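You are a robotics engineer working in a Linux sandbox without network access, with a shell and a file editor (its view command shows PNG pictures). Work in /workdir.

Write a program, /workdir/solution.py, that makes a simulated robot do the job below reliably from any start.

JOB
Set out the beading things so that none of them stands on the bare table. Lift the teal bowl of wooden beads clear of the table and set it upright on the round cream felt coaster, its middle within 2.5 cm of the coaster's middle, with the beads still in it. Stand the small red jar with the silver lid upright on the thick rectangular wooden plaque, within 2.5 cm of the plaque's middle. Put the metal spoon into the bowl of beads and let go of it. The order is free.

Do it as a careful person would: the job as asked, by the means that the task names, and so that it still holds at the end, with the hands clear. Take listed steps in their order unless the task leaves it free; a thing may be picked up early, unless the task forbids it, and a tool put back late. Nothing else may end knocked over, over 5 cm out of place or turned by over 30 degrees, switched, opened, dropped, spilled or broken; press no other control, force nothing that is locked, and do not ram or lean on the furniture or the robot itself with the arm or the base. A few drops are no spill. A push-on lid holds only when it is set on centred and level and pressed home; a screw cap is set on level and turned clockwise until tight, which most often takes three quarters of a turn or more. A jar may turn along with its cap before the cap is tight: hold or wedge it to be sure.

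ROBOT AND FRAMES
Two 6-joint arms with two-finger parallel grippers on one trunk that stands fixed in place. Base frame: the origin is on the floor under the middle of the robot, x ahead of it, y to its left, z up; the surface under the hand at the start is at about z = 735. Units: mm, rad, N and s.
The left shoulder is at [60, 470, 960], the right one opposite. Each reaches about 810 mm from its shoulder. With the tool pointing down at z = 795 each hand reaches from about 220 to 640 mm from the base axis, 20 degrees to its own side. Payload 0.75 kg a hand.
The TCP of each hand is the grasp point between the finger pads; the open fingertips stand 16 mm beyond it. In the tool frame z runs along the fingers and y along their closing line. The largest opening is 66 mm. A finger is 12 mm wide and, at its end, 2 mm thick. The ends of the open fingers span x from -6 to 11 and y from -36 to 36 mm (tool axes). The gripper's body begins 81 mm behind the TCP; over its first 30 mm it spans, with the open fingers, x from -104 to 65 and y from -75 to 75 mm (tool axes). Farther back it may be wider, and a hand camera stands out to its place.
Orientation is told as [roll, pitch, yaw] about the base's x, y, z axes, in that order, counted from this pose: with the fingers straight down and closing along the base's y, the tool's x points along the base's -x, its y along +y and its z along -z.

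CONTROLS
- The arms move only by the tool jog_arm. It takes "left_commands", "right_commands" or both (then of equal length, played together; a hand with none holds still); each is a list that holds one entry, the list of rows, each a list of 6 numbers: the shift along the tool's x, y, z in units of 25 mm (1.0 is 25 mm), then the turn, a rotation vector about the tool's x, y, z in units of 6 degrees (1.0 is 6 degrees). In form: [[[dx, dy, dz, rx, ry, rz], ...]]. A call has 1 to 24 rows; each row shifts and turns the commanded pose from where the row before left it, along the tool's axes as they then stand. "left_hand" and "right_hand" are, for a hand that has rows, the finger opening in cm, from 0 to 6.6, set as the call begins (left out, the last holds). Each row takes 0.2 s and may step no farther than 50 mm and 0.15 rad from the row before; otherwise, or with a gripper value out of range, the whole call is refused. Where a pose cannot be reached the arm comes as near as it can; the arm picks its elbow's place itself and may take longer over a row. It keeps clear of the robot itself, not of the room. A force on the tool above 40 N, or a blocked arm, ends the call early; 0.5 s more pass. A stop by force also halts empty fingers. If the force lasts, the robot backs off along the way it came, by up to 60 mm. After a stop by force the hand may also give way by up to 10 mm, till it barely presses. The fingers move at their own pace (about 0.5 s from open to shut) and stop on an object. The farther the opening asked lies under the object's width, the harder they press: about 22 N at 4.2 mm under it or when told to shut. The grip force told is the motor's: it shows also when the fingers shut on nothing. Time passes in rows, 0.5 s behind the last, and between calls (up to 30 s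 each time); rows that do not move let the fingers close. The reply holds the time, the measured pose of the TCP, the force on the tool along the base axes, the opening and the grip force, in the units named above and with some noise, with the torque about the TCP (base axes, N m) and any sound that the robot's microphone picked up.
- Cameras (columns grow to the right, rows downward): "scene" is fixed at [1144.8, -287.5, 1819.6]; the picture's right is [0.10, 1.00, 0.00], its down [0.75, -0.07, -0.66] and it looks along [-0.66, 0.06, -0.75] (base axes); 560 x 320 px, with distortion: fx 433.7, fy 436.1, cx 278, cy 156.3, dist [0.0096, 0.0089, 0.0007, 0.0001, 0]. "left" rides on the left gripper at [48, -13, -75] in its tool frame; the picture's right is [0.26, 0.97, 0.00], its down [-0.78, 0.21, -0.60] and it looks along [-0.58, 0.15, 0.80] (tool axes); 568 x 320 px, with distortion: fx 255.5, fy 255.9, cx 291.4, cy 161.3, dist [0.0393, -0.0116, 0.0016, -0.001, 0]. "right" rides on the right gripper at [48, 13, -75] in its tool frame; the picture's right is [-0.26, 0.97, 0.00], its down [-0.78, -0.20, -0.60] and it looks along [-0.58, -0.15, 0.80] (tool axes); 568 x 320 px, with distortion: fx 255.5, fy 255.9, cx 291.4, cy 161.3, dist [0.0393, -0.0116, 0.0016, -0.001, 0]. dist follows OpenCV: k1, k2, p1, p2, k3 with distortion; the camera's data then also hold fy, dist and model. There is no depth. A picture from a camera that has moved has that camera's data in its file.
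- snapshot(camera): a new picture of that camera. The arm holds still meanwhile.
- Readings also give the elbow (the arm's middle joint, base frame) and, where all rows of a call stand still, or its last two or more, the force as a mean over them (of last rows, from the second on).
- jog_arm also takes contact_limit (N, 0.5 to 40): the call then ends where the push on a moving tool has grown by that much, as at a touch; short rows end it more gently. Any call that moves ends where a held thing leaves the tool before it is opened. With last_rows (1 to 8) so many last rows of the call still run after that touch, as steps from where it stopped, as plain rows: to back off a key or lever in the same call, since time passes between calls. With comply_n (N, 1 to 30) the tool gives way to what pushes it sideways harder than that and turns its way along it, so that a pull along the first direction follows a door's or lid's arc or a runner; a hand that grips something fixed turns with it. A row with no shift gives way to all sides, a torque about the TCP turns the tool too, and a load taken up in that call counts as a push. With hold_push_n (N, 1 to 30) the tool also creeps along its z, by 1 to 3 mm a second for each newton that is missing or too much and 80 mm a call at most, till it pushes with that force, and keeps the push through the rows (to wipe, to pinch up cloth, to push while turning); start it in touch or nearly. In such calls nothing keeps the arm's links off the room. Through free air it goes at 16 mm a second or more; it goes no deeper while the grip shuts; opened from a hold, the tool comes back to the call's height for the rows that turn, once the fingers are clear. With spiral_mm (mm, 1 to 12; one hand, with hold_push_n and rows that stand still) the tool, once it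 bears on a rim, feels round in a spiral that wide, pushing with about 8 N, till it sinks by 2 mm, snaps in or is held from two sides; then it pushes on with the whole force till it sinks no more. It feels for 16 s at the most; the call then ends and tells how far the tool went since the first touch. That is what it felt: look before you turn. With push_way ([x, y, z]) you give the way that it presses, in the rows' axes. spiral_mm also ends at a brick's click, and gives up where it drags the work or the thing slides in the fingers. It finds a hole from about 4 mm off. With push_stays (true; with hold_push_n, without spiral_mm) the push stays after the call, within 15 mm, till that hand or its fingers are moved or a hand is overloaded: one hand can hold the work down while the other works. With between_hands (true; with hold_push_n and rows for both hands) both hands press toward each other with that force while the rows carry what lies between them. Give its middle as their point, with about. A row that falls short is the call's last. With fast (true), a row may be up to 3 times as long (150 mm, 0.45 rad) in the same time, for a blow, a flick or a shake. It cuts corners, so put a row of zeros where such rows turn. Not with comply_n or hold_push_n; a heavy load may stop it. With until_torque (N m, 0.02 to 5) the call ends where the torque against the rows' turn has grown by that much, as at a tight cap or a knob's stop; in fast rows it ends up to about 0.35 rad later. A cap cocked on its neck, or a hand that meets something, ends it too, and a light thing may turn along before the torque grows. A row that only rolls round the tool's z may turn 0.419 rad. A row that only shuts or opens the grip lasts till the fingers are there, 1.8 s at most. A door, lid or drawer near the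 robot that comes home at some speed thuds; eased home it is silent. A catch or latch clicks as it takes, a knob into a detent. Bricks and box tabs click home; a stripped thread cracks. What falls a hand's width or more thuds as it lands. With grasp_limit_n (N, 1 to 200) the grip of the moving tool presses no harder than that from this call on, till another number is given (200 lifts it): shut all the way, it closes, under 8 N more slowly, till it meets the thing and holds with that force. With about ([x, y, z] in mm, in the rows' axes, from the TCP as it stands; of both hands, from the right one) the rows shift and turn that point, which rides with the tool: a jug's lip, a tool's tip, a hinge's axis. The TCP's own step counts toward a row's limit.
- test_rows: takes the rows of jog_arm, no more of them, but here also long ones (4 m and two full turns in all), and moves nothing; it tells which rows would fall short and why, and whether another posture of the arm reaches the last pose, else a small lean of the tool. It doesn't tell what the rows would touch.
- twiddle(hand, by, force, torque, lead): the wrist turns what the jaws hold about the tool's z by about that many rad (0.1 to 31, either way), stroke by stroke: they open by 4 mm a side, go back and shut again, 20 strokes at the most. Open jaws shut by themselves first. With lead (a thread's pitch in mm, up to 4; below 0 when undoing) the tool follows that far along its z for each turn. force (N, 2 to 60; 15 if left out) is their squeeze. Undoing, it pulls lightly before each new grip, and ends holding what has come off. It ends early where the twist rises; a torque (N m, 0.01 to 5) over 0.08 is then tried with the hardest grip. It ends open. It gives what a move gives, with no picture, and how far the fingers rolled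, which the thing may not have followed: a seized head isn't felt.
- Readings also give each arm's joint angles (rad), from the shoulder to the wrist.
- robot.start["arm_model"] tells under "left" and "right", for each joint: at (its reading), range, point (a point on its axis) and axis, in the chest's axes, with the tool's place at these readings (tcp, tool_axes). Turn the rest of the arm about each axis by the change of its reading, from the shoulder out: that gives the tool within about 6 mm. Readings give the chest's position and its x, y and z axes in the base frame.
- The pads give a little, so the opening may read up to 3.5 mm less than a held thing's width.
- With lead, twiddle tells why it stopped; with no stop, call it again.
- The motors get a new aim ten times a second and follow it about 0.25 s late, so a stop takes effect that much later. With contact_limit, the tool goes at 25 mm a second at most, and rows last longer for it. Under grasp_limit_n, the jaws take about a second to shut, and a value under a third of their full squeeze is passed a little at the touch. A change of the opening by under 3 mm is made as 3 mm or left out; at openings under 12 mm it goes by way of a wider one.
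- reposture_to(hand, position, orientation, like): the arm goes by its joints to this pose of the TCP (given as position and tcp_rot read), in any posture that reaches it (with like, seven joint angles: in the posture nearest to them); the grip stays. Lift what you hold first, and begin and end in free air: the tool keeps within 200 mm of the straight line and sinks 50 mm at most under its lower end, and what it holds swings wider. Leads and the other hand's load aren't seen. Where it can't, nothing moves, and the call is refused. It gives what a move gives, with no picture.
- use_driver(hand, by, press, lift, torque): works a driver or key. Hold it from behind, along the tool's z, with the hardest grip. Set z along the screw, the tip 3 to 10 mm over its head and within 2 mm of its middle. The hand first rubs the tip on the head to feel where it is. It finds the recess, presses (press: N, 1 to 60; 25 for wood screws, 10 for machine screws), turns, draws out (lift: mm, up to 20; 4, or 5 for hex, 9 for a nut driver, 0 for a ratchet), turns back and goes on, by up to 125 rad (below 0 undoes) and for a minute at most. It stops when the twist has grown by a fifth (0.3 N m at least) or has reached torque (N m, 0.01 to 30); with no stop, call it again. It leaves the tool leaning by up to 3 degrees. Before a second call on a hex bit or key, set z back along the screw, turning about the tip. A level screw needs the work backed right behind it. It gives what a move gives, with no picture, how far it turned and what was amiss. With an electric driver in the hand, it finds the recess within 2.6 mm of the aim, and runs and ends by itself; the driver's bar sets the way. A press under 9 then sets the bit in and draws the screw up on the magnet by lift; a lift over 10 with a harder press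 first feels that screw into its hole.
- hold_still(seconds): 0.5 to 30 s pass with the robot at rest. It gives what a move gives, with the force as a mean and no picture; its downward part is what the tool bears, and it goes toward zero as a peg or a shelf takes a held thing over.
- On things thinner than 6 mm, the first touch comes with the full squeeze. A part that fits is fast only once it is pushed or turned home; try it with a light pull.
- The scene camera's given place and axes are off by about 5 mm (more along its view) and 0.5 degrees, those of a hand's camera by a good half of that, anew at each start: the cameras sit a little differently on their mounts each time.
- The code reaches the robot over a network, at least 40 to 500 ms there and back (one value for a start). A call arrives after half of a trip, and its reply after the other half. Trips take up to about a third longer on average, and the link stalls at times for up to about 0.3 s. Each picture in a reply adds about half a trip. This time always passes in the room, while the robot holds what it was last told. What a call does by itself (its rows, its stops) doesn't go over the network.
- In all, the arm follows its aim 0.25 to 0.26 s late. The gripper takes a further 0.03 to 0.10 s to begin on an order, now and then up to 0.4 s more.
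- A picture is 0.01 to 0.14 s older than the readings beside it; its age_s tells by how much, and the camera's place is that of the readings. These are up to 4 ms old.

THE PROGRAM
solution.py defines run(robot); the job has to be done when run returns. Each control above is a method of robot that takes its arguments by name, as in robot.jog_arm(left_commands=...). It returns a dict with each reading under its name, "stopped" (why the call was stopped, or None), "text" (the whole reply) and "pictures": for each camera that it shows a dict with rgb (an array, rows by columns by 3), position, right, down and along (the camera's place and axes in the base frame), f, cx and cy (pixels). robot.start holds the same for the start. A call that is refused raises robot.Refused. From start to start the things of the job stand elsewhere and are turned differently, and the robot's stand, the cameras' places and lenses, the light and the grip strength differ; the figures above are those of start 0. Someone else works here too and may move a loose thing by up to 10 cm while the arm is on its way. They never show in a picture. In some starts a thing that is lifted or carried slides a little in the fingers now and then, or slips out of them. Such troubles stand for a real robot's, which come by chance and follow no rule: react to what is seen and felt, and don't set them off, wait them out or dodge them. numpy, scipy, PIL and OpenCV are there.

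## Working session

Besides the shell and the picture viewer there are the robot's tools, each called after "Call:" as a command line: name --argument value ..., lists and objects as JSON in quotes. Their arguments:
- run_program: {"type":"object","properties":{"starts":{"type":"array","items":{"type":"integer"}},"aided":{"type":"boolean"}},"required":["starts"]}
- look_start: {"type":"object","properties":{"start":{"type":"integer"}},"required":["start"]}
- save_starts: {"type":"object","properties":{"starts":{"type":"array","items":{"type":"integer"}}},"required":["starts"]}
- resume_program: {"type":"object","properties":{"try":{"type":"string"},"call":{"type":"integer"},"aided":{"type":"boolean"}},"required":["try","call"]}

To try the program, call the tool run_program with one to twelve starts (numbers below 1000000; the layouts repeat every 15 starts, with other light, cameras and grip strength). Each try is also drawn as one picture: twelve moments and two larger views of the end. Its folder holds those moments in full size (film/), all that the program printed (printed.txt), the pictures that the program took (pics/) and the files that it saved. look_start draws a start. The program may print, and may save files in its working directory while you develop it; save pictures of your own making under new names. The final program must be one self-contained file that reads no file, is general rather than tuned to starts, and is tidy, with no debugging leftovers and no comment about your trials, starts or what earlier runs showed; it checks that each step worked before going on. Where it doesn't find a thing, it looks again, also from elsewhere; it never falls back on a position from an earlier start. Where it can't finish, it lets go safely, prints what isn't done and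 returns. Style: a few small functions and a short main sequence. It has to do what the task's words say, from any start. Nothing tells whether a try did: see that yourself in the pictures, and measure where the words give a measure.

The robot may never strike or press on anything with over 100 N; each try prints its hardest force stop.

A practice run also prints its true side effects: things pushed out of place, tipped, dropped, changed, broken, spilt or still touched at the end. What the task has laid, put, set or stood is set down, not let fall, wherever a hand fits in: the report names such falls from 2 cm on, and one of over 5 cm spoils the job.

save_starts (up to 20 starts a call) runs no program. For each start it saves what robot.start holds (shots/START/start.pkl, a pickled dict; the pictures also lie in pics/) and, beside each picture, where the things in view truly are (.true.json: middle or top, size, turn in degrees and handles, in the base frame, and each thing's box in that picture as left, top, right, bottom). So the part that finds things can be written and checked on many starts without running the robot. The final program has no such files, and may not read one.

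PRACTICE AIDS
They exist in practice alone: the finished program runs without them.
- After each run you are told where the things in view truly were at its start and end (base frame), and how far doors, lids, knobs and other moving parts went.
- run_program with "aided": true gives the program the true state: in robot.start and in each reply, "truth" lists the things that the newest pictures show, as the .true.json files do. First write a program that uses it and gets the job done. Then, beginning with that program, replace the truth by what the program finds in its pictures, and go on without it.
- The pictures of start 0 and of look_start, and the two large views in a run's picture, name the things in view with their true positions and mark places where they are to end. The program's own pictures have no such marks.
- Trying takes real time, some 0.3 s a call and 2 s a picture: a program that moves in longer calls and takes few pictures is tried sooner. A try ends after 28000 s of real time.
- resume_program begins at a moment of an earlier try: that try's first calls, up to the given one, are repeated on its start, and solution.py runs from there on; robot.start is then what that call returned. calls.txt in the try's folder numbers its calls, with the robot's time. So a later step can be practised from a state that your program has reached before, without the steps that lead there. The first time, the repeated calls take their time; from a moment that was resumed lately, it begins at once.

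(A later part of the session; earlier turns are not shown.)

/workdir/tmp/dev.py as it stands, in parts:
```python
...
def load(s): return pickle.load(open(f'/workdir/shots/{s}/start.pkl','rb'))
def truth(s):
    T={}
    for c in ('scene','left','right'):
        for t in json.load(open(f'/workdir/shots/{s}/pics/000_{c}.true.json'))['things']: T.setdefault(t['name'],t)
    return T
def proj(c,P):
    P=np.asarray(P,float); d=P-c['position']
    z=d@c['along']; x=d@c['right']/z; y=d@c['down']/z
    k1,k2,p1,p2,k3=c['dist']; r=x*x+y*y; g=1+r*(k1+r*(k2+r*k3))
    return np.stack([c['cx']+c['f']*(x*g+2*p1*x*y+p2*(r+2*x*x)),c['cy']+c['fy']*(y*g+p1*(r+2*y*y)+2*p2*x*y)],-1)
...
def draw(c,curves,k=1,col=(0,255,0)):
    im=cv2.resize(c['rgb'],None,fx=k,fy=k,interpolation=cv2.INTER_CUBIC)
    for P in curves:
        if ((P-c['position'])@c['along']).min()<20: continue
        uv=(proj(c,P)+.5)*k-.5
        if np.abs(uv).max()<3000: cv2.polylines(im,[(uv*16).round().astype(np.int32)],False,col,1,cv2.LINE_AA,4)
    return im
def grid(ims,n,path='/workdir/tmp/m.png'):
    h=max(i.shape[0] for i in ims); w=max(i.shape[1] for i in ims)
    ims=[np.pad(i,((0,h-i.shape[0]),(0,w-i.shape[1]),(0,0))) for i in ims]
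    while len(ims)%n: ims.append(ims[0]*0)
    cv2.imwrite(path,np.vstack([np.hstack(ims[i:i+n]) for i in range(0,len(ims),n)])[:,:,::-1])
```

View /workdir/tmp/m.png

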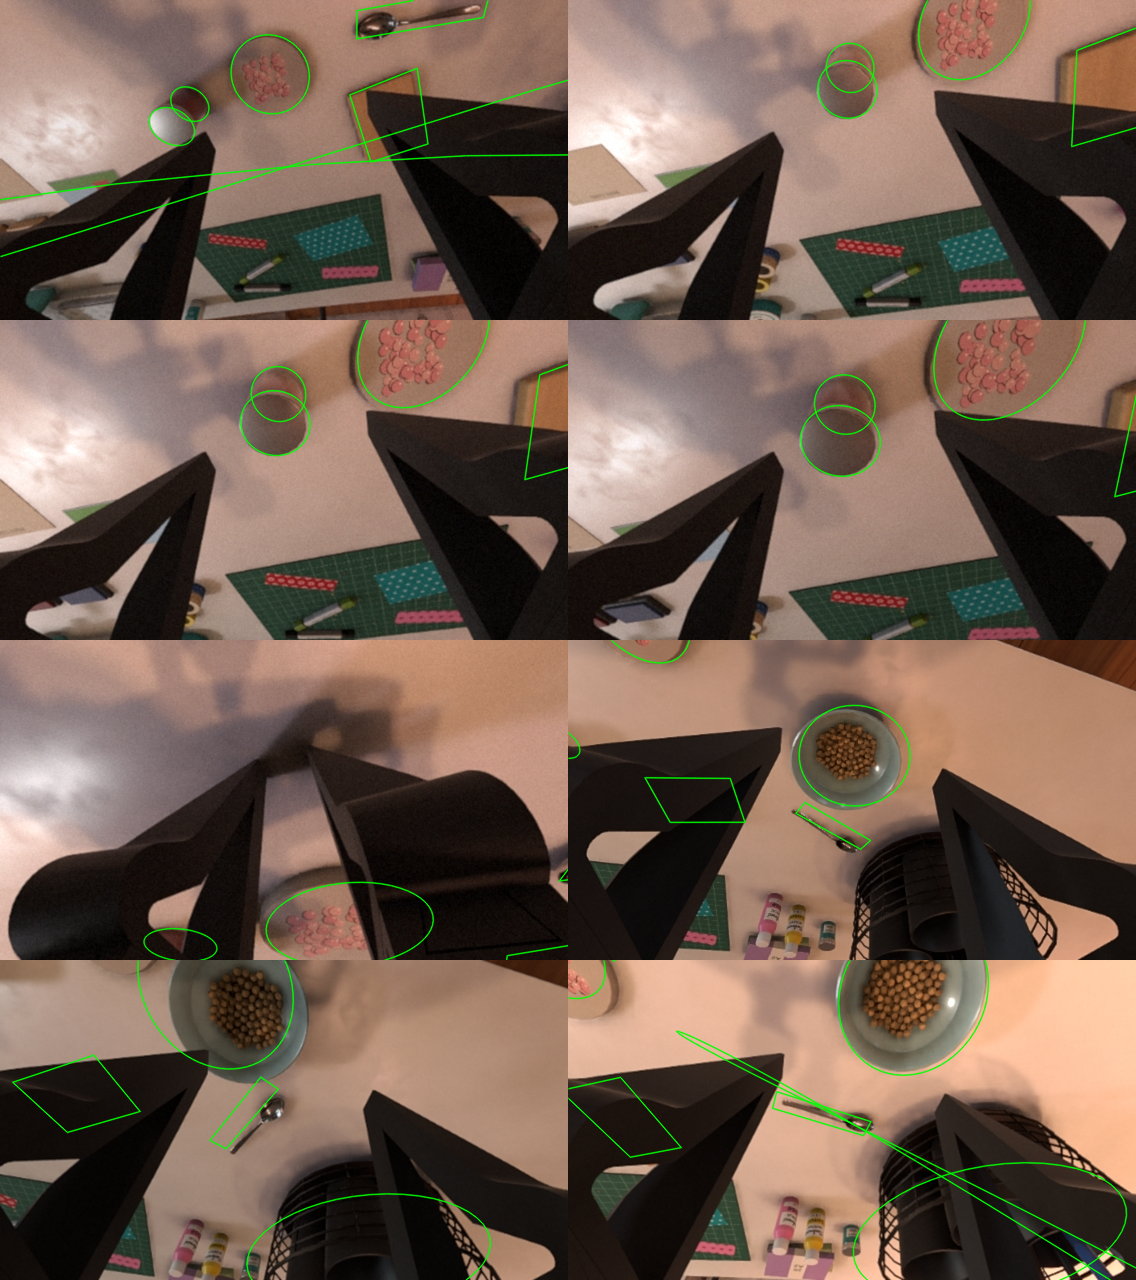

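Call:
save_starts --starts '[15,16,17,18,19,20,21,22,23,24,25,26,27,28,29,30,31,32,33,34]'

```text
shots/15: start.pkl, pics/000_scene.true.json, pics/000_right.true.json, pics/000_left.true.json
shots/16: start.pkl, pics/000_scene.true.json, pics/000_right.true.json, pics/000_left.true.json
shots/17: start.pkl, pics/000_scene.true.json, pics/000_right.true.json, pics/000_left.true.json
shots/18: start.pkl, pics/000_scene.true.json, pics/000_right.true.json, pics/000_left.true.json
shots/19: start.pkl, pics/000_scene.true.json, pics/000_right.true.json, pics/000_left.true.json
shots/20: start.pkl, pics/000_scene.true.json, pics/000_right.true.json, pics/000_left.true.json
shots/21: start.pkl, pics/000_scene.true.json, pics/000_right.true.json, pics/000_left.true.json
shots/22: start.pkl, pics/000_scene.true.json, pics/000_right.true.json, pics/000_left.true.json
shots/23: start.pkl, pics/000_scene.true.json, pics/000_right.true.json, pics/000_left.true.json
shots/24: start.pkl, pics/000_scene.true.json, pics/000_right.true.json, pics/000_left.true.json
shots/25: start.pkl, pics/000_scene.true.json, pics/000_right.true.json, pics/000_left.true.json
shots/26: start.pkl, pics/000_scene.true.json, pics/000_right.true.json, pics/000_left.true.json
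shots/27: start.pkl, pics/000_scene.true.json, pics/000_right.true.json, pics/000_left.true.json
shots/28: start.pkl, pics/000_scene.true.json, pics/000_right.true.json, pics/000_left.true.json
shots/29: start.pkl, pics/000_scene.true.json, pics/000_right.true.json, pics/000_left.true.json
shots/30: start.pkl, pics/000_scene.true.json, pics/000_right.true.json, pics/000_left.true.json
shots/31: start.pkl, pics/000_scene.true.json, pics/000_right.true.json, pics/000_left.true.json
shots/32: start.pkl, pics/000_scene.true.json, pics/000_right.true.json, pics/000_left.true.json
shots/33: start.pkl, pics/000_scene.true.json, pics/000_right.true.json, pics/000_left.true.json
shots/34: start.pkl, pics/000_scene.true.json, pics/000_right.true.json, pics/000_left.true.json
```

Call:
save_starts --starts '[35,36,37,38,39,40,41,42,43,44,45,46,47,48,49,50,51,52,53,54]'

```text
shots/35: start.pkl, pics/000_scene.true.json, pics/000_right.true.json, pics/000_left.true.json
shots/36: start.pkl, pics/000_scene.true.json, pics/000_right.true.json, pics/000_left.true.json
shots/37: start.pkl, pics/000_scene.true.json, pics/000_right.true.json, pics/000_left.true.json
shots/38: start.pkl, pics/000_scene.true.json, pics/000_right.true.json, pics/000_left.true.json
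shots/39: start.pkl, pics/000_scene.true.json, pics/000_right.true.json, pics/000_left.true.json
shots/40: start.pkl, pics/000_scene.true.json, pics/000_right.true.json, pics/000_left.true.json
shots/41: start.pkl, pics/000_scene.true.json, pics/000_right.true.json, pics/000_left.true.json
shots/42: start.pkl, pics/000_scene.true.json, pics/000_right.true.json, pics/000_left.true.json
shots/43: start.pkl, pics/000_scene.true.json, pics/000_right.true.json, pics/000_left.true.json
shots/44: start.pkl, pics/000_scene.true.json, pics/000_right.true.json, pics/000_left.true.json
shots/45: start.pkl, pics/000_scene.true.json, pics/000_right.true.json, pics/000_left.true.json
shots/46: start.pkl, pics/000_scene.true.json, pics/000_right.true.json, pics/000_left.true.json
shots/47: start.pkl, pics/000_scene.true.json, pics/000_right.true.json, pics/000_left.true.json
shots/48: start.pkl, pics/000_scene.true.json, pics/000_right.true.json, pics/000_left.true.json
shots/49: start.pkl, pics/000_scene.true.json, pics/000_right.true.json, pics/000_left.true.json
shots/50: start.pkl, pics/000_scene.true.json, pics/000_right.true.json, pics/000_left.true.json
shots/51: start.pkl, pics/000_scene.true.json, pics/000_right.true.json, pics/000_left.true.json
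shots/52: start.pkl, pics/000_scene.true.json, pics/000_right.true.json, pics/000_left.true.json
shots/53: start.pkl, pics/000_scene.true.json, pics/000_right.true.json, pics/000_left.true.json
shots/54: start.pkl, pics/000_scene.true.json, pics/000_right.true.json, pics/000_left.true.json
```

Call:
save_starts --starts '[55,56,57,58,59,60,61,62,63,64,65,66,67,68,69,70,71,72,73,74]'

```text
shots/55: start.pkl, pics/000_scene.true.json, pics/000_right.true.json, pics/000_left.true.json
shots/56: start.pkl, pics/000_scene.true.json, pics/000_right.true.json, pics/000_left.true.json
shots/57: start.pkl, pics/000_scene.true.json, pics/000_right.true.json, pics/000_left.true.json
shots/58: start.pkl, pics/000_scene.true.json, pics/000_right.true.json, pics/000_left.true.json
shots/59: start.pkl, pics/000_scene.true.json, pics/000_right.true.json, pics/000_left.true.json
shots/60: start.pkl, pics/000_scene.true.json, pics/000_right.true.json, pics/000_left.true.json
shots/61: start.pkl, pics/000_scene.true.json, pics/000_right.true.json, pics/000_left.true.json
shots/62: start.pkl, pics/000_scene.true.json, pics/000_right.true.json, pics/000_left.true.json
shots/63: start.pkl, pics/000_scene.true.json, pics/000_right.true.json, pics/000_left.true.json
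shots/64: start.pkl, pics/000_scene.true.json, pics/000_right.true.json, pics/000_left.true.json
shots/65: start.pkl, pics/000_scene.true.json, pics/000_right.true.json, pics/000_left.true.json
shots/66: start.pkl, pics/000_scene.true.json, pics/000_right.true.json, pics/000_left.true.json
shots/67: start.pkl, pics/000_scene.true.json, pics/000_right.true.json, pics/000_left.true.json
shots/68: start.pkl, pics/000_scene.true.json, pics/000_right.true.json, pics/000_left.true.json
shots/69: start.pkl, pics/000_scene.true.json, pics/000_right.true.json, pics/000_left.true.json
shots/70: start.pkl, pics/000_scene.true.json, pics/000_right.true.json, pics/000_left.true.json
shots/71: start.pkl, pics/000_scene.true.json, pics/000_right.true.json, pics/000_left.true.json
shots/72: start.pkl, pics/000_scene.true.json, pics/000_right.true.json, pics/000_left.true.json
shots/73: start.pkl, pics/000_scene.true.json, pics/000_right.true.json, pics/000_left.true.json
shots/74: start.pkl, pics/000_scene.true.json, pics/000_right.true.json, pics/000_left.true.json
```

```bash
cd /workdir/tmp; cat > a.py <<'E'
from dev import *
for l in (0,4,6,7,8,9,10,12):
  for s in range(l,75,15):
    d=load(s); c=d['pictures']['scene']; T=truth(s)
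    print(s,c['position'],c['f'],c['rgb'].shape,d['pictures']['left']['f'],d['left_position'],T['bead spoon']['centre'],T.get('turning tool caddy basket',{}).get('centre'))
E
python3 a.py
```

```text
0 [1144.8 -287.5 1819.6] 433.7 (320, 560, 3) 255.5 [353.4, 20.4, 995.9] [424.0, -110.0, 742.0] [604.0, 236.0, 804.0]
15 [ 932.2 -496.4 1462.2] 358.4 (320, 560, 3) 255.5 [352.0, 37.8, 975.7] [424.0, -110.0, 742.0] [604.0, 235.0, 804.0]
30 [ 775.3 -601.2 1537.2] 322.7 (320, 560, 3) 255.5 [354.1, 8.9, 998.0] [424.0, -110.0, 742.0] [604.0, 235.0, 804.0]
45 [ 987.2 -202.7 1486.5] 380.6 (320, 560, 3) 255.5 [288.4, -26.1, 996.0] [424.0, -110.0, 742.0] None
60 [ 742.6 -478.6 1624.6] 318.9 (320, 560, 3) 255.5 [288.3, -24.3, 974.7] [424.0, -110.0, 742.0] [604.0, 236.0, 804.0]
4 [ 736.9 -549.2 1536.7] 314.9 (320, 560, 3) 255.5 [353.3, 14.0, 974.1] [560.0, 134.0, 742.0] [604.0, 335.0, 804.0]
19 [ 949.8 -215.  1502.6] 310.6 (320, 560, 3) 255.5 [351.6, 39.2, 974.9] [560.0, 134.0, 742.0] [604.0, 335.0, 804.0]
34 [ 785.  -536.9 1491.1] 308.1 (320, 560, 3) 255.5 [352.2, 34.7, 1002.3] [560.0, 134.0, 742.0] [604.0, 336.0, 804.0]
49 [ 283.5 -779.7 1403.6] 411.2 (320, 560, 3) 255.5 [287.1, 40.6, 1043.4] [560.0, 134.0, 742.0] None
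64 [ 987.6 -377.2 1392.8] 315.9 (320, 560, 3) 255.5 [353.8, 3.0, 974.3] [560.0, 134.0, 742.0] None
6 [1249.8  246.1 1615.5] 433.7 (320, 560, 3) 255.5 [326.7, 135.6, 1003.9] [583.0, 160.0, 742.0] None
21 [ 759.  -576.3 1352.5] 343.7 (320, 560, 3) 255.5 [328.0, 132.7, 1010.1] [583.0, 160.0, 742.0] None
36 [ 681.3 -452.  1528.9] 315.2 (320, 560, 3) 255.5 [333.0, 120.2, 1047.2] [583.0, 160.0, 742.0] None
51 [ 837.9 -156.7 1563.1] 336.1 (320, 560, 3) 255.5 [332.1, 121.7, 1044.3] [583.0, 160.0, 742.0] None
66 [ 664.  -626.9 1362.6] 342.7 (320, 560, 3) 255.5 [318.4, 154.5, 1026.0] [583.0, 160.0, 742.0] None
7 [ 986.8 -222.4 1546.6] 323.4 (320, 560, 3) 255.5 [337.9, 107.4, 1035.5] [639.0, -87.0, 742.0] None
22 [1125.9  178.4 1332.2] 416.3 (320, 560, 3) 255.5 [350.0, 53.0, 975.4] [639.0, -87.0, 742.0] None
37 [ 658.5 -562.1 1585. ] 290.5 (320, 560, 3) 255.5 [282.4, 69.0, 1066.6] [639.0, -87.0, 742.0] None
52 [ 870.2  465.5 1413.3] 433.7 (320, 560, 3) 255.5 [345.6, 78.0, 1038.0] [639.0, -87.0, 742.0] None
67 [ 885.8  486.2 1373.2] 433.7 (320, 560, 3) 255.5 [338.9, 102.3, 976.2] [639.0, -87.0, 742.0] None
8 [ 784.7  382.4 1357.1] 366.1 (320, 560, 3) 255.5 [341.4, 92.6, 976.5] [523.0, 67.0, 742.0] [654.0, 285.0, 804.0]
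23 [ 662.  -591.9 1462.2] 349.3 (320, 560, 3) 255.5 [339.1, 102.6, 1038.3] [523.0, 67.0, 742.0] [654.0, 285.0, 804.0]
38 [ 831.4 -352.3 1504.4] 315.6 (320, 560, 3) 255.5 [342.2, 90.2, 1017.8] [523.0, 67.0, 742.0] [654.0, 285.0, 804.0]
53 [ 816.3 -710.  1770.3] 433.7 (320, 560, 3) 255.5 [346.7, 70.8, 1015.5] [523.0, 67.0, 742.0] [654.0, 285.0, 804.0]
68 [1144.4 -694.  1479. ] 433.7 (320, 560, 3) 255.5 [342.0, 92.6, 1042.6] [523.0, 67.0, 742.0] [654.0, 286.0, 804.0]
9 [ 969.   321.4 1434.6] 406.5 (320, 560, 3) 255.5 [276.1, 89.7, 1061.1] [566.0, 113.0, 742.0] None
24 [1042.9  421.1 1829. ] 433.7 (320, 560, 3) 255.5 [335.7, 113.4, 1043.0] [566.0, 113.0, 742.0] None
39 [ 862.1  224.3 1589. ] 408.7 (320, 560, 3) 255.5 [341.6, 93.2, 998.0] [566.0, 113.0, 742.0] None
54 [ 813.4  409.2 1519.8] 416.4 (320, 560, 3) 255.5 [336.5, 108.7, 977.0] [566.0, 113.0, 742.0] None
69 [ 682.9  542.4 1487.1] 392.8 (320, 560, 3) 255.5 [331.5, 125.0, 1056.2] [566.0, 113.0, 742.0] None
10 [1102.4  336.3 1757.4] 433.7 (320, 560, 3) 255.5 [282.5, 64.2, 1046.2] [497.0, 92.0, 742.0] None
25 [ 691.7  453.9 1490.4] 433.7 (320, 560, 3) 255.5 [287.1, 38.4, 1047.9] [497.0, 92.0, 742.0] None
40 [ 873.3 -529.8 1899.1] 431.0 (320, 560, 3) 255.5 [350.3, 46.4, 975.5] [497.0, 92.0, 742.0] [604.0, 335.0, 804.0]
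55 [ 792.2 -366.1 1583.8] 298.1 (320, 560, 3) 255.5 [341.0, 93.8, 976.5] [497.0, 92.0, 742.0] [604.0, 335.0, 804.0]
70 [ 761.2 -377.  1599.1] 300.4 (320, 560, 3) 255.5 [347.6, 66.1, 976.2] [497.0, 92.0, 742.0] [604.0, 335.0, 804.0]
12 [ 898.4  304.9 1441. ] 410.2 (320, 560, 3) 255.5 [353.8, 2.2, 975.1] [526.0, -5.0, 742.0] [604.0, 236.0, 804.0]
27 [1063.1 -170.5 1453. ] 362.4 (320, 560, 3) 255.5 [353.9, 11.8, 975.2] [526.0, -5.0, 742.0] [604.0, 235.0, 804.0]
42 [1053.4  -70.1 1458.6] 400.9 (320, 560, 3) 255.5 [351.6, 39.0, 975.7] [526.0, -5.0, 742.0] [604.0, 235.0, 804.0]
57 [1058.1    3.9 1434.6] 385.5 (320, 560, 3) 255.5 [288.7, 28.9, 1048.8] [526.0, -5.0, 742.0] [604.0, 235.0, 804.0]
72 [1012.5  234.  1888.2] 433.7 (320, 560, 3) 255.5 [352.4, 31.3, 975.3] [526.0, -5.0, 742.0] [604.0, 235.0, 804.0]
```

```bash
cd /workdir/tmp; cat > a.py <<'E'
from dev import *
ims=[]
a=np.linspace(0,2*np.pi,60)
def circ(c,r,z): return np.c_[c[0]+r*np.cos(a),c[1]+r*np.sin(a),z+0*a]
for s in (2,4,13,23,34,11):
    c=load(s)['pictures']['scene']; T=truth(s); p=T['turning tool caddy basket']['centre']
    im=draw(c,[circ(p,165,885),circ(p,140,755),np.array([[p[0],p[1],885],[p[0],p[1],1105]])],3)
    u=(proj(c,[p[0],p[1],880])*3).astype(int)
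    im=np.pad(im,((400,400),(400,400),(0,0)))
    ims.append(im[u[1]+400-260:u[1]+400+230,u[0]+400-230:u[0]+400+230])
grid(ims,3)
E
python3 a.py
```

```text
(no output)
```

View /workdir/tmp/m.png

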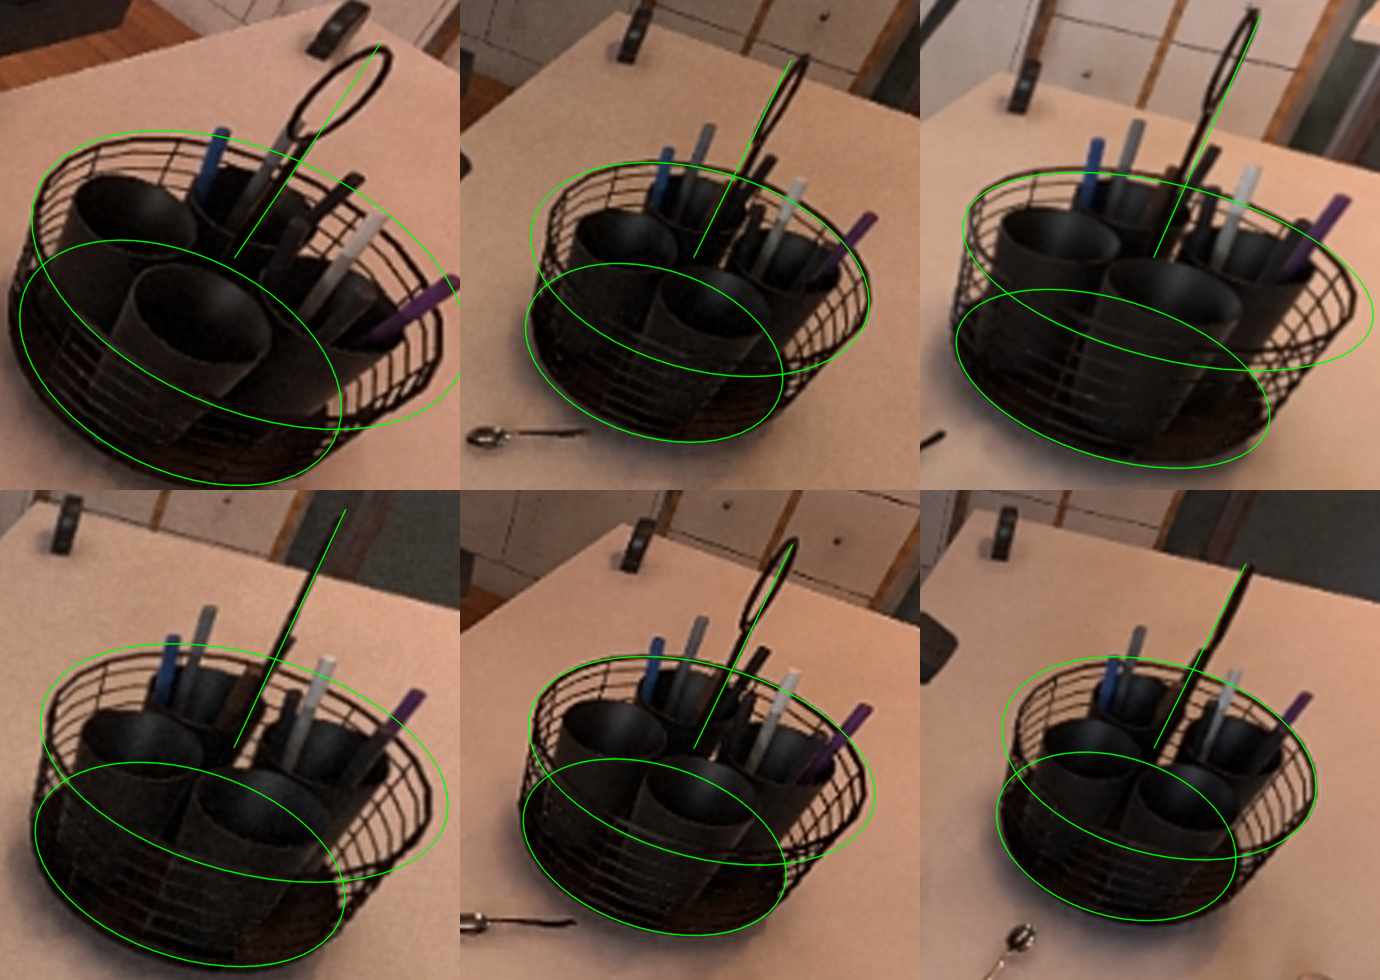

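```bash
cd /workdir/tmp; cat > a.py <<'E'
from dev import *
ims=[]
def plan(c,z,x0,x1,y0,y1,res):
    X,Y=np.meshgrid(np.arange(x0,x1,res),np.arange(y0,y1,res),indexing='ij')
    uv=proj(c,np.dstack([X,Y,z+0*X])).astype(np.float32)
    return cv2.remap(c['rgb'],uv[...,0],uv[...,1],cv2.INTER_LINEAR)
for s in (49,52,67,69,25,66,21,22,54,64,37,72):
    c=load(s)['pictures']['scene']
    im=plan(c,745,130,830,-650,550,2.2)
    cv2.putText(im,str(s),(5,20),0,.7,(255,255,0),2)
    ims.append(im)
grid(ims,3)
E
python3 a.py
```

```text
(no output)
```

View /workdir/tmp/m.png

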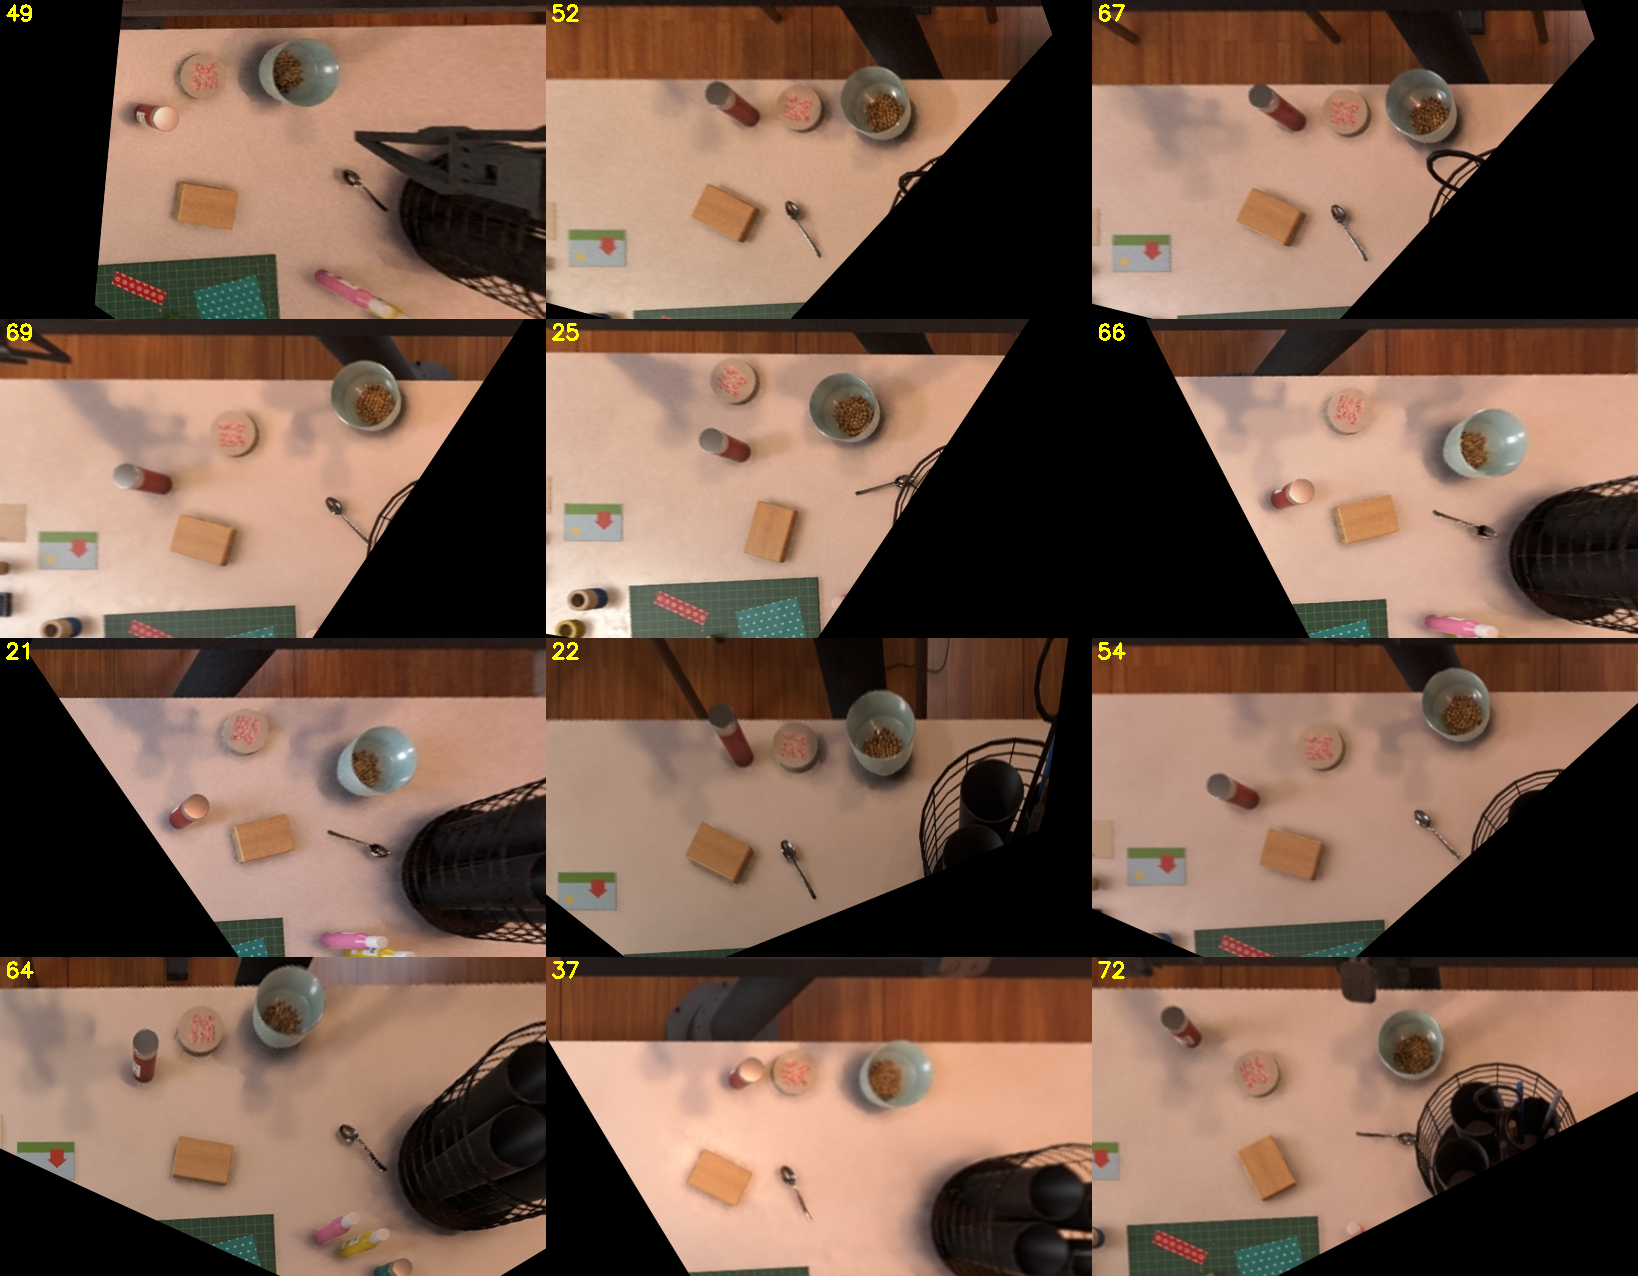

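```bash
cd /workdir; cat > tmp/exp_lib.py <<'E'
import numpy as np, pickle
from scipy.spatial.transform import Rotation as Rot
R0=np.diag([-1.,1,-1]); D=np.radians
SH={'left':np.array([60,470,960.]),'right':np.array([60,-470,960.])}
def axes(q): return Rot.from_euler('ZXY',[q[5],q[3],q[4]]).as_matrix()@R0
class Arm:
    def __init__(s,robot,side):
        s.robot=robot; s.side=side; s.r=robot.start; s.n=0
    @property
    def pose(s):
        p=np.array(s.r[s.side+'_position']); yaw,roll,pitch=Rot.from_euler('xyz',s.r[s.side+'_tcp_rot']).as_euler('ZXY')
        az=np.arctan2(*(p-SH[s.side])[1::-1]); yaw=az+(yaw-az+np.pi)%(2*np.pi)-np.pi
        return np.r_[p,roll,pitch,yaw]
    def jog(s,t,step=25,grip=None,still=0,tag='',**kw):
        a=s.pose; t=np.array(t,float)
        n=int(max(1,np.ceil(np.linalg.norm((t-a)[:3])/step),np.ceil(np.linalg.norm((t-a)[3:])/0.12)))
        P=np.linspace(a,t,n+1); rows=[]
        for u,v in zip(P,P[1:]):
            A=axes(u); rows.append([float(x) for x in np.r_[A.T@(v-u)[:3]/25,Rot.from_matrix(A.T@axes(v)).as_rotvec()/D(6)]])
        rows+=[[0]*6]*still
        if grip is not None: kw[s.side+'_hand']=grip/10
        for i in range(0,len(rows),24):
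            s.r=r=s.robot.jog_arm(**{s.side+'_commands':[rows[i:i+24]]},**kw)
            if r['stopped']: break
        m=s.pose
        print(tag,'t',r['clock'],m[:3].round(1),np.degrees(m[3:]).round(),'err',(m-t)[:3].round(1),'F',r[s.side+'_wrist_force'],'w',r[s.side+'_grip_width'],r[s.side+'_grip_force'],(r['stopped'] or '')[:70],[ (k,v) for k,v in r.items() if 'sound' in k or 'heard' in k])
        return r
    def move(s,t,**kw):
        s.jog(t,**kw)
        if np.linalg.norm((s.pose-t)[:3])>4: s.jog(t,**kw)
    def by(s,d,**kw): return s.jog(s.pose+np.r_[d,0,0,0],**kw)
    def snap(s,cam=None):
        r=s.robot.snapshot(camera=cam or s.side); s.truth=r.get('truth'); return r
    def th(s,name):
        r=s.snap('scene')
        t=[t for t in r['truth'] if name in t['name']]
        print('   TRUTH',[(x['centre'],x.get('yaw'),x.get('tilt'),x.get('foot_top_z')) for x in t])
        return t[0] if t else None
def back(q,d): return q-np.r_[axes(q)[:,2]*d,0,0,0]
def up(q,d): return q+np.r_[0,0,d,0,0,0]
E
cat tmp/exp_lib.py > solution.py; cat >> solution.py <<'E'
def run(robot):
    a=Arm(robot,'right'); l=Arm(robot,'left')
    l.move(np.array([230,500,1050,0,0,0.]))
    b=np.array(a.th('bowl')['centre']); c=np.array(a.th('coaster')['centre'])
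    def rim(b,z):
        az=np.arctan2(*(b-SH['right'])[1::-1]); u=np.array([np.cos(az),np.sin(az)])
        return np.r_[b[:2]-u*63,z,D(20),0,az-np.pi/2]
    g=rim(b,791-12)
    a.move(back(g,150),grip=50); a.snap()
    a.move(back(g,80)); a.snap()
    a.move(back(g,45)); a.snap()
    a.jog(g,step=8); a.snap(); a.th('bowl')
    a.by([0,0,0],grip=0,still=4); a.snap(); a.th('bowl')
    a.by([0,0,60],step=8); a.snap(); a.th('bowl')
    p=rim(c,791)
    a.move(up(p,40),step=15); a.snap(); a.th('bowl')
    a.jog(up(p,15),step=5); a.th('bowl')
    for i in range(9):
        a.by([0,0,-2.5]); print([ (t['centre'],t['tilt']) for t in a.r['truth'] if 'bowl' in t['name']])
        if a.r['right_wrist_force'][2]>14: break
    a.by([0,0,0],grip=35,still=4); a.snap(); a.th('bowl')
    a.move(back(a.pose,100)); a.snap(); 
    # spoon
    t=a.th('spoon'); h=np.array(t['handles'][0]); yaw=D(t['yaw'])+np.pi
    g=np.r_[h[:2],752,0,0,yaw]
    a.move(back(g,150),grip=50); a.snap()
    a.move(back(g,70)); a.snap()
    a.move(back(g,30)); a.snap()
    a.jog(back(g,12),grip=30,step=8)
    a.jog(back(g,-15),step=1.5,contact_limit=4); a.snap()
    a.by([0,0,0],still=2)
    a.by([0,0,0],grip=0,still=4); a.snap(); a.th('spoon')
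    a.move(up(a.pose,90),step=10); a.snap(); a.th('spoon')
    b=np.array(a.th('bowl')['centre']); yaw=D(40)
    u=np.array([np.cos(yaw),np.sin(yaw)])
    p=np.r_[b[:2]+u*42,810,0,D(-22),yaw]
    a.move(up(p,50)); a.snap(); a.th('spoon')
    a.jog(up(p,15),step=6); a.th('spoon')
    f=a.r['right_wrist_force'][2]
    for i in range(16):
        a.by([0,0,-2.5]); print([ (t['centre'],t['tilt']) for t in a.r['truth'] if 'bowl' in t['name'] or 'spoon' in t['name']])
        if a.r['right_wrist_force'][2]>f+5: break
    a.snap()
    a.by([0,0,0],grip=25,still=4); a.snap(); a.th('spoon')
    a.move(back(a.pose,100)); a.snap(); a.th('spoon')
    # jar
    j=np.array(a.th('jar')['centre']); c=np.array(a.th('plaque')['centre'])
    def top(b,z):
        az=np.arctan2(*(b-SH['right'])[1::-1]); return np.r_[b[:2],z,0,D(-15),az]
    g=top(j,780)
    a.move(up(a.pose,30),grip=66)
    a.move(back(g,150)); a.snap()
    a.move(back(g,80)); a.snap()
    a.move(back(g,50)); a.snap()
    a.jog(g,step=8); a.snap()
    a.by([0,0,0],grip=0,still=4); a.snap(); a.th('jar')
    a.move(up(a.pose,110),step=10); a.snap(); a.th('jar')
    p=top(c,796)
    a.move(up(p,90),step=15); a.snap(); a.th('jar')
    a.jog(up(p,15),step=8); a.snap();  a.th('jar')
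    a.jog(up(p,-15),step=1.5,contact_limit=4); a.th('jar')
    a.by([0,0,0],grip=66,still=4); a.snap(); a.th('jar')
    a.move(back(a.pose,120)); a.snap(); a.th('jar')
    print('.'*1500)
E
```

```text
(no output)
```

Call:
run_program --starts '[0]' --aided true

```text
start 0: the program ran to its end; ended at 152 s after 129 calls; force stops 0; side effects: none; picture: runs/006_start0/film.png
truly, at the start (base frame, mm): wood bead bowl middle [299.0, -23.0, 763.0], turned 97.0 degrees; wool coaster middle [448.0, -294.0, 741.0], turned 2.0 degrees; bead jar middle [460.0, -418.0, 768.0], turned 44.0 degrees; wooden plaque middle [547.0, -147.0, 743.0], turned -171.0 degrees; bead spoon middle [424.0, -110.0, 742.0], turned -96.0 degrees; black caddy cup middle [537.0, 197.0, 827.0], turned -90.0 degrees; felt pen middle [535.0, 282.0, 860.0], turned -90.0 degrees; felt pen middle [587.0, 273.0, 860.0], turned -90.0 degrees; black caddy cup middle [643.0, 168.0, 827.0], turned -90.0 degrees; turning tool caddy basket middle [604.0, 236.0, 804.0], turned to -0.0 degrees (shut 0.0, open 360.0); felt pen middle [544.0, 334.0, 860.0], turned -90.0 degrees; felt pen middle [641.0, 253.0, 860.0], turned -90.0 degrees; black caddy cup middle [565.0, 303.0, 827.0], turned -90.0 degrees; felt pen middle [596.0, 324.0, 860.0], turned -90.0 degrees; felt pen middle [693.0, 244.0, 860.0], turned -90.0 degrees; felt pen middle [651.0, 305.0, 860.0], turned -90.0 degrees
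truly, at the end (base frame, mm): wood bead bowl middle [455.0, -287.0, 775.0], turned 64.0 degrees; wool coaster middle [448.0, -294.0, 741.0], turned 2.0 degrees; bead jar middle [549.0, -143.0, 784.0], turned 78.0 degrees; wooden plaque middle [547.0, -147.0, 743.0], turned -171.0 degrees; bead spoon middle [422.0, -114.0, 742.0], turned -96.0 degrees; paint bottle middle [750.0, -55.0, 784.0], turned -140.0 degrees; paint bottle middle [780.0, 0.0, 784.0], turned -80.0 degrees; paper offcut middle [810.0, -260.0, 738.0], its own corners [[745.0, -204.0, 738.0], [778.0, -340.0, 738.0], [875.0, -316.0, 738.0], [842.0, -180.0, 738.0]], 100% lying open; black caddy cup middle [643.0, 168.0, 827.0], turned -90.0 degrees; black caddy cup middle [537.0, 197.0, 827.0], turned -90.0 degrees; felt pen middle [544.0, 334.0, 860.0], turned -90.0 degrees; felt pen middle [535.0, 282.0, 860.0], turned -90.0 degrees; turning tool caddy basket middle [604.0, 236.0, 804.0], turned to -0.0 degrees (shut 0.0, open 360.0); glitter jar middle [830.0, 80.0, 760.0], turned -90.0 degrees; paper offcut middle [770.0, -460.0, 739.0], its own corners [[781.0, -399.0, 738.0], [732.0, -509.0, 738.0], [759.0, -521.0, 738.0], [808.0, -411.0, 738.0]], 100% lying open; felt pen middle [641.0, 253.0, 860.0], turned -90.0 degrees
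truly, parts that move: turning tool caddy basket turns from 0 (shut) to 360 (open) degrees: -0 at the start, -0 to -0 on the way, -0 at the end
] err [ 4.5  3.9 14.3] F [-5.5, -4.9, 11.0] w 49.4 21.1  []
   TRUTH [([549.0, -144.0, 785.0], 78.0, 2, [751.0, 819.0]), ([830.0, 80.0, 760.0], -90.0, 0, [735.0, 786.0])]
 t 143.9 [ 552.3 -141.3  825. ] [  0. -17.  34.] err [ 5.3  5.7 44. ] F [-8.9, -6.7, -1.8] w 49.4 20.8 stopped in row 4 (right hand): the force on the tool changed by as muc []
   TRUTH [([549.0, -143.0, 784.0], 78.0, 0, [751.0, 817.0]), ([830.0, 80.0, 760.0], -90.0, 0, [735.0, 786.0])]
 t 146.8 [ 552.4 -141.6  824.9] [ -0. -17.  34.] err [ 0.1 -0.3 -0.1] F [7.4, 4.5, 1.5] w 66.0 0.0  []
   TRUTH [([549.0, -143.0, 784.0], 78.0, 0, [751.0, 817.0]), ([830.0, 80.0, 760.0], -90.0, 0, [735.0, 786.0])]
 t 149.6 [ 524.6 -159.9  927.3] [ -0. -16.  34.] err [  1.    0.9 -12.5] F [14.6, 10.0, -2.1] w 66.0 0.1  []
 t 150.7 [ 522.8 -161.2  939.2] [ -0. -16.  34.] err [-0.8 -0.4 -0.6] F [18.2, 11.6, -1.1] w 66.0 0.1  []
   TRUTH [([549.0, -143.0, 784.0], 78.0, 0, [751.0, 817.0]), ([830.0, 80.0, 760.0], -90.0, 0, [735.0, 786.0])]
........................................................................................................................................................................................................................................................................................................................................................................................................................................................................................................................................................................................................................................................................................................................................................................................................................................................................................................................................................................................................................................................................................................................................................................................................................................................................................................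....................................................................................................................................................................................................................................................
```

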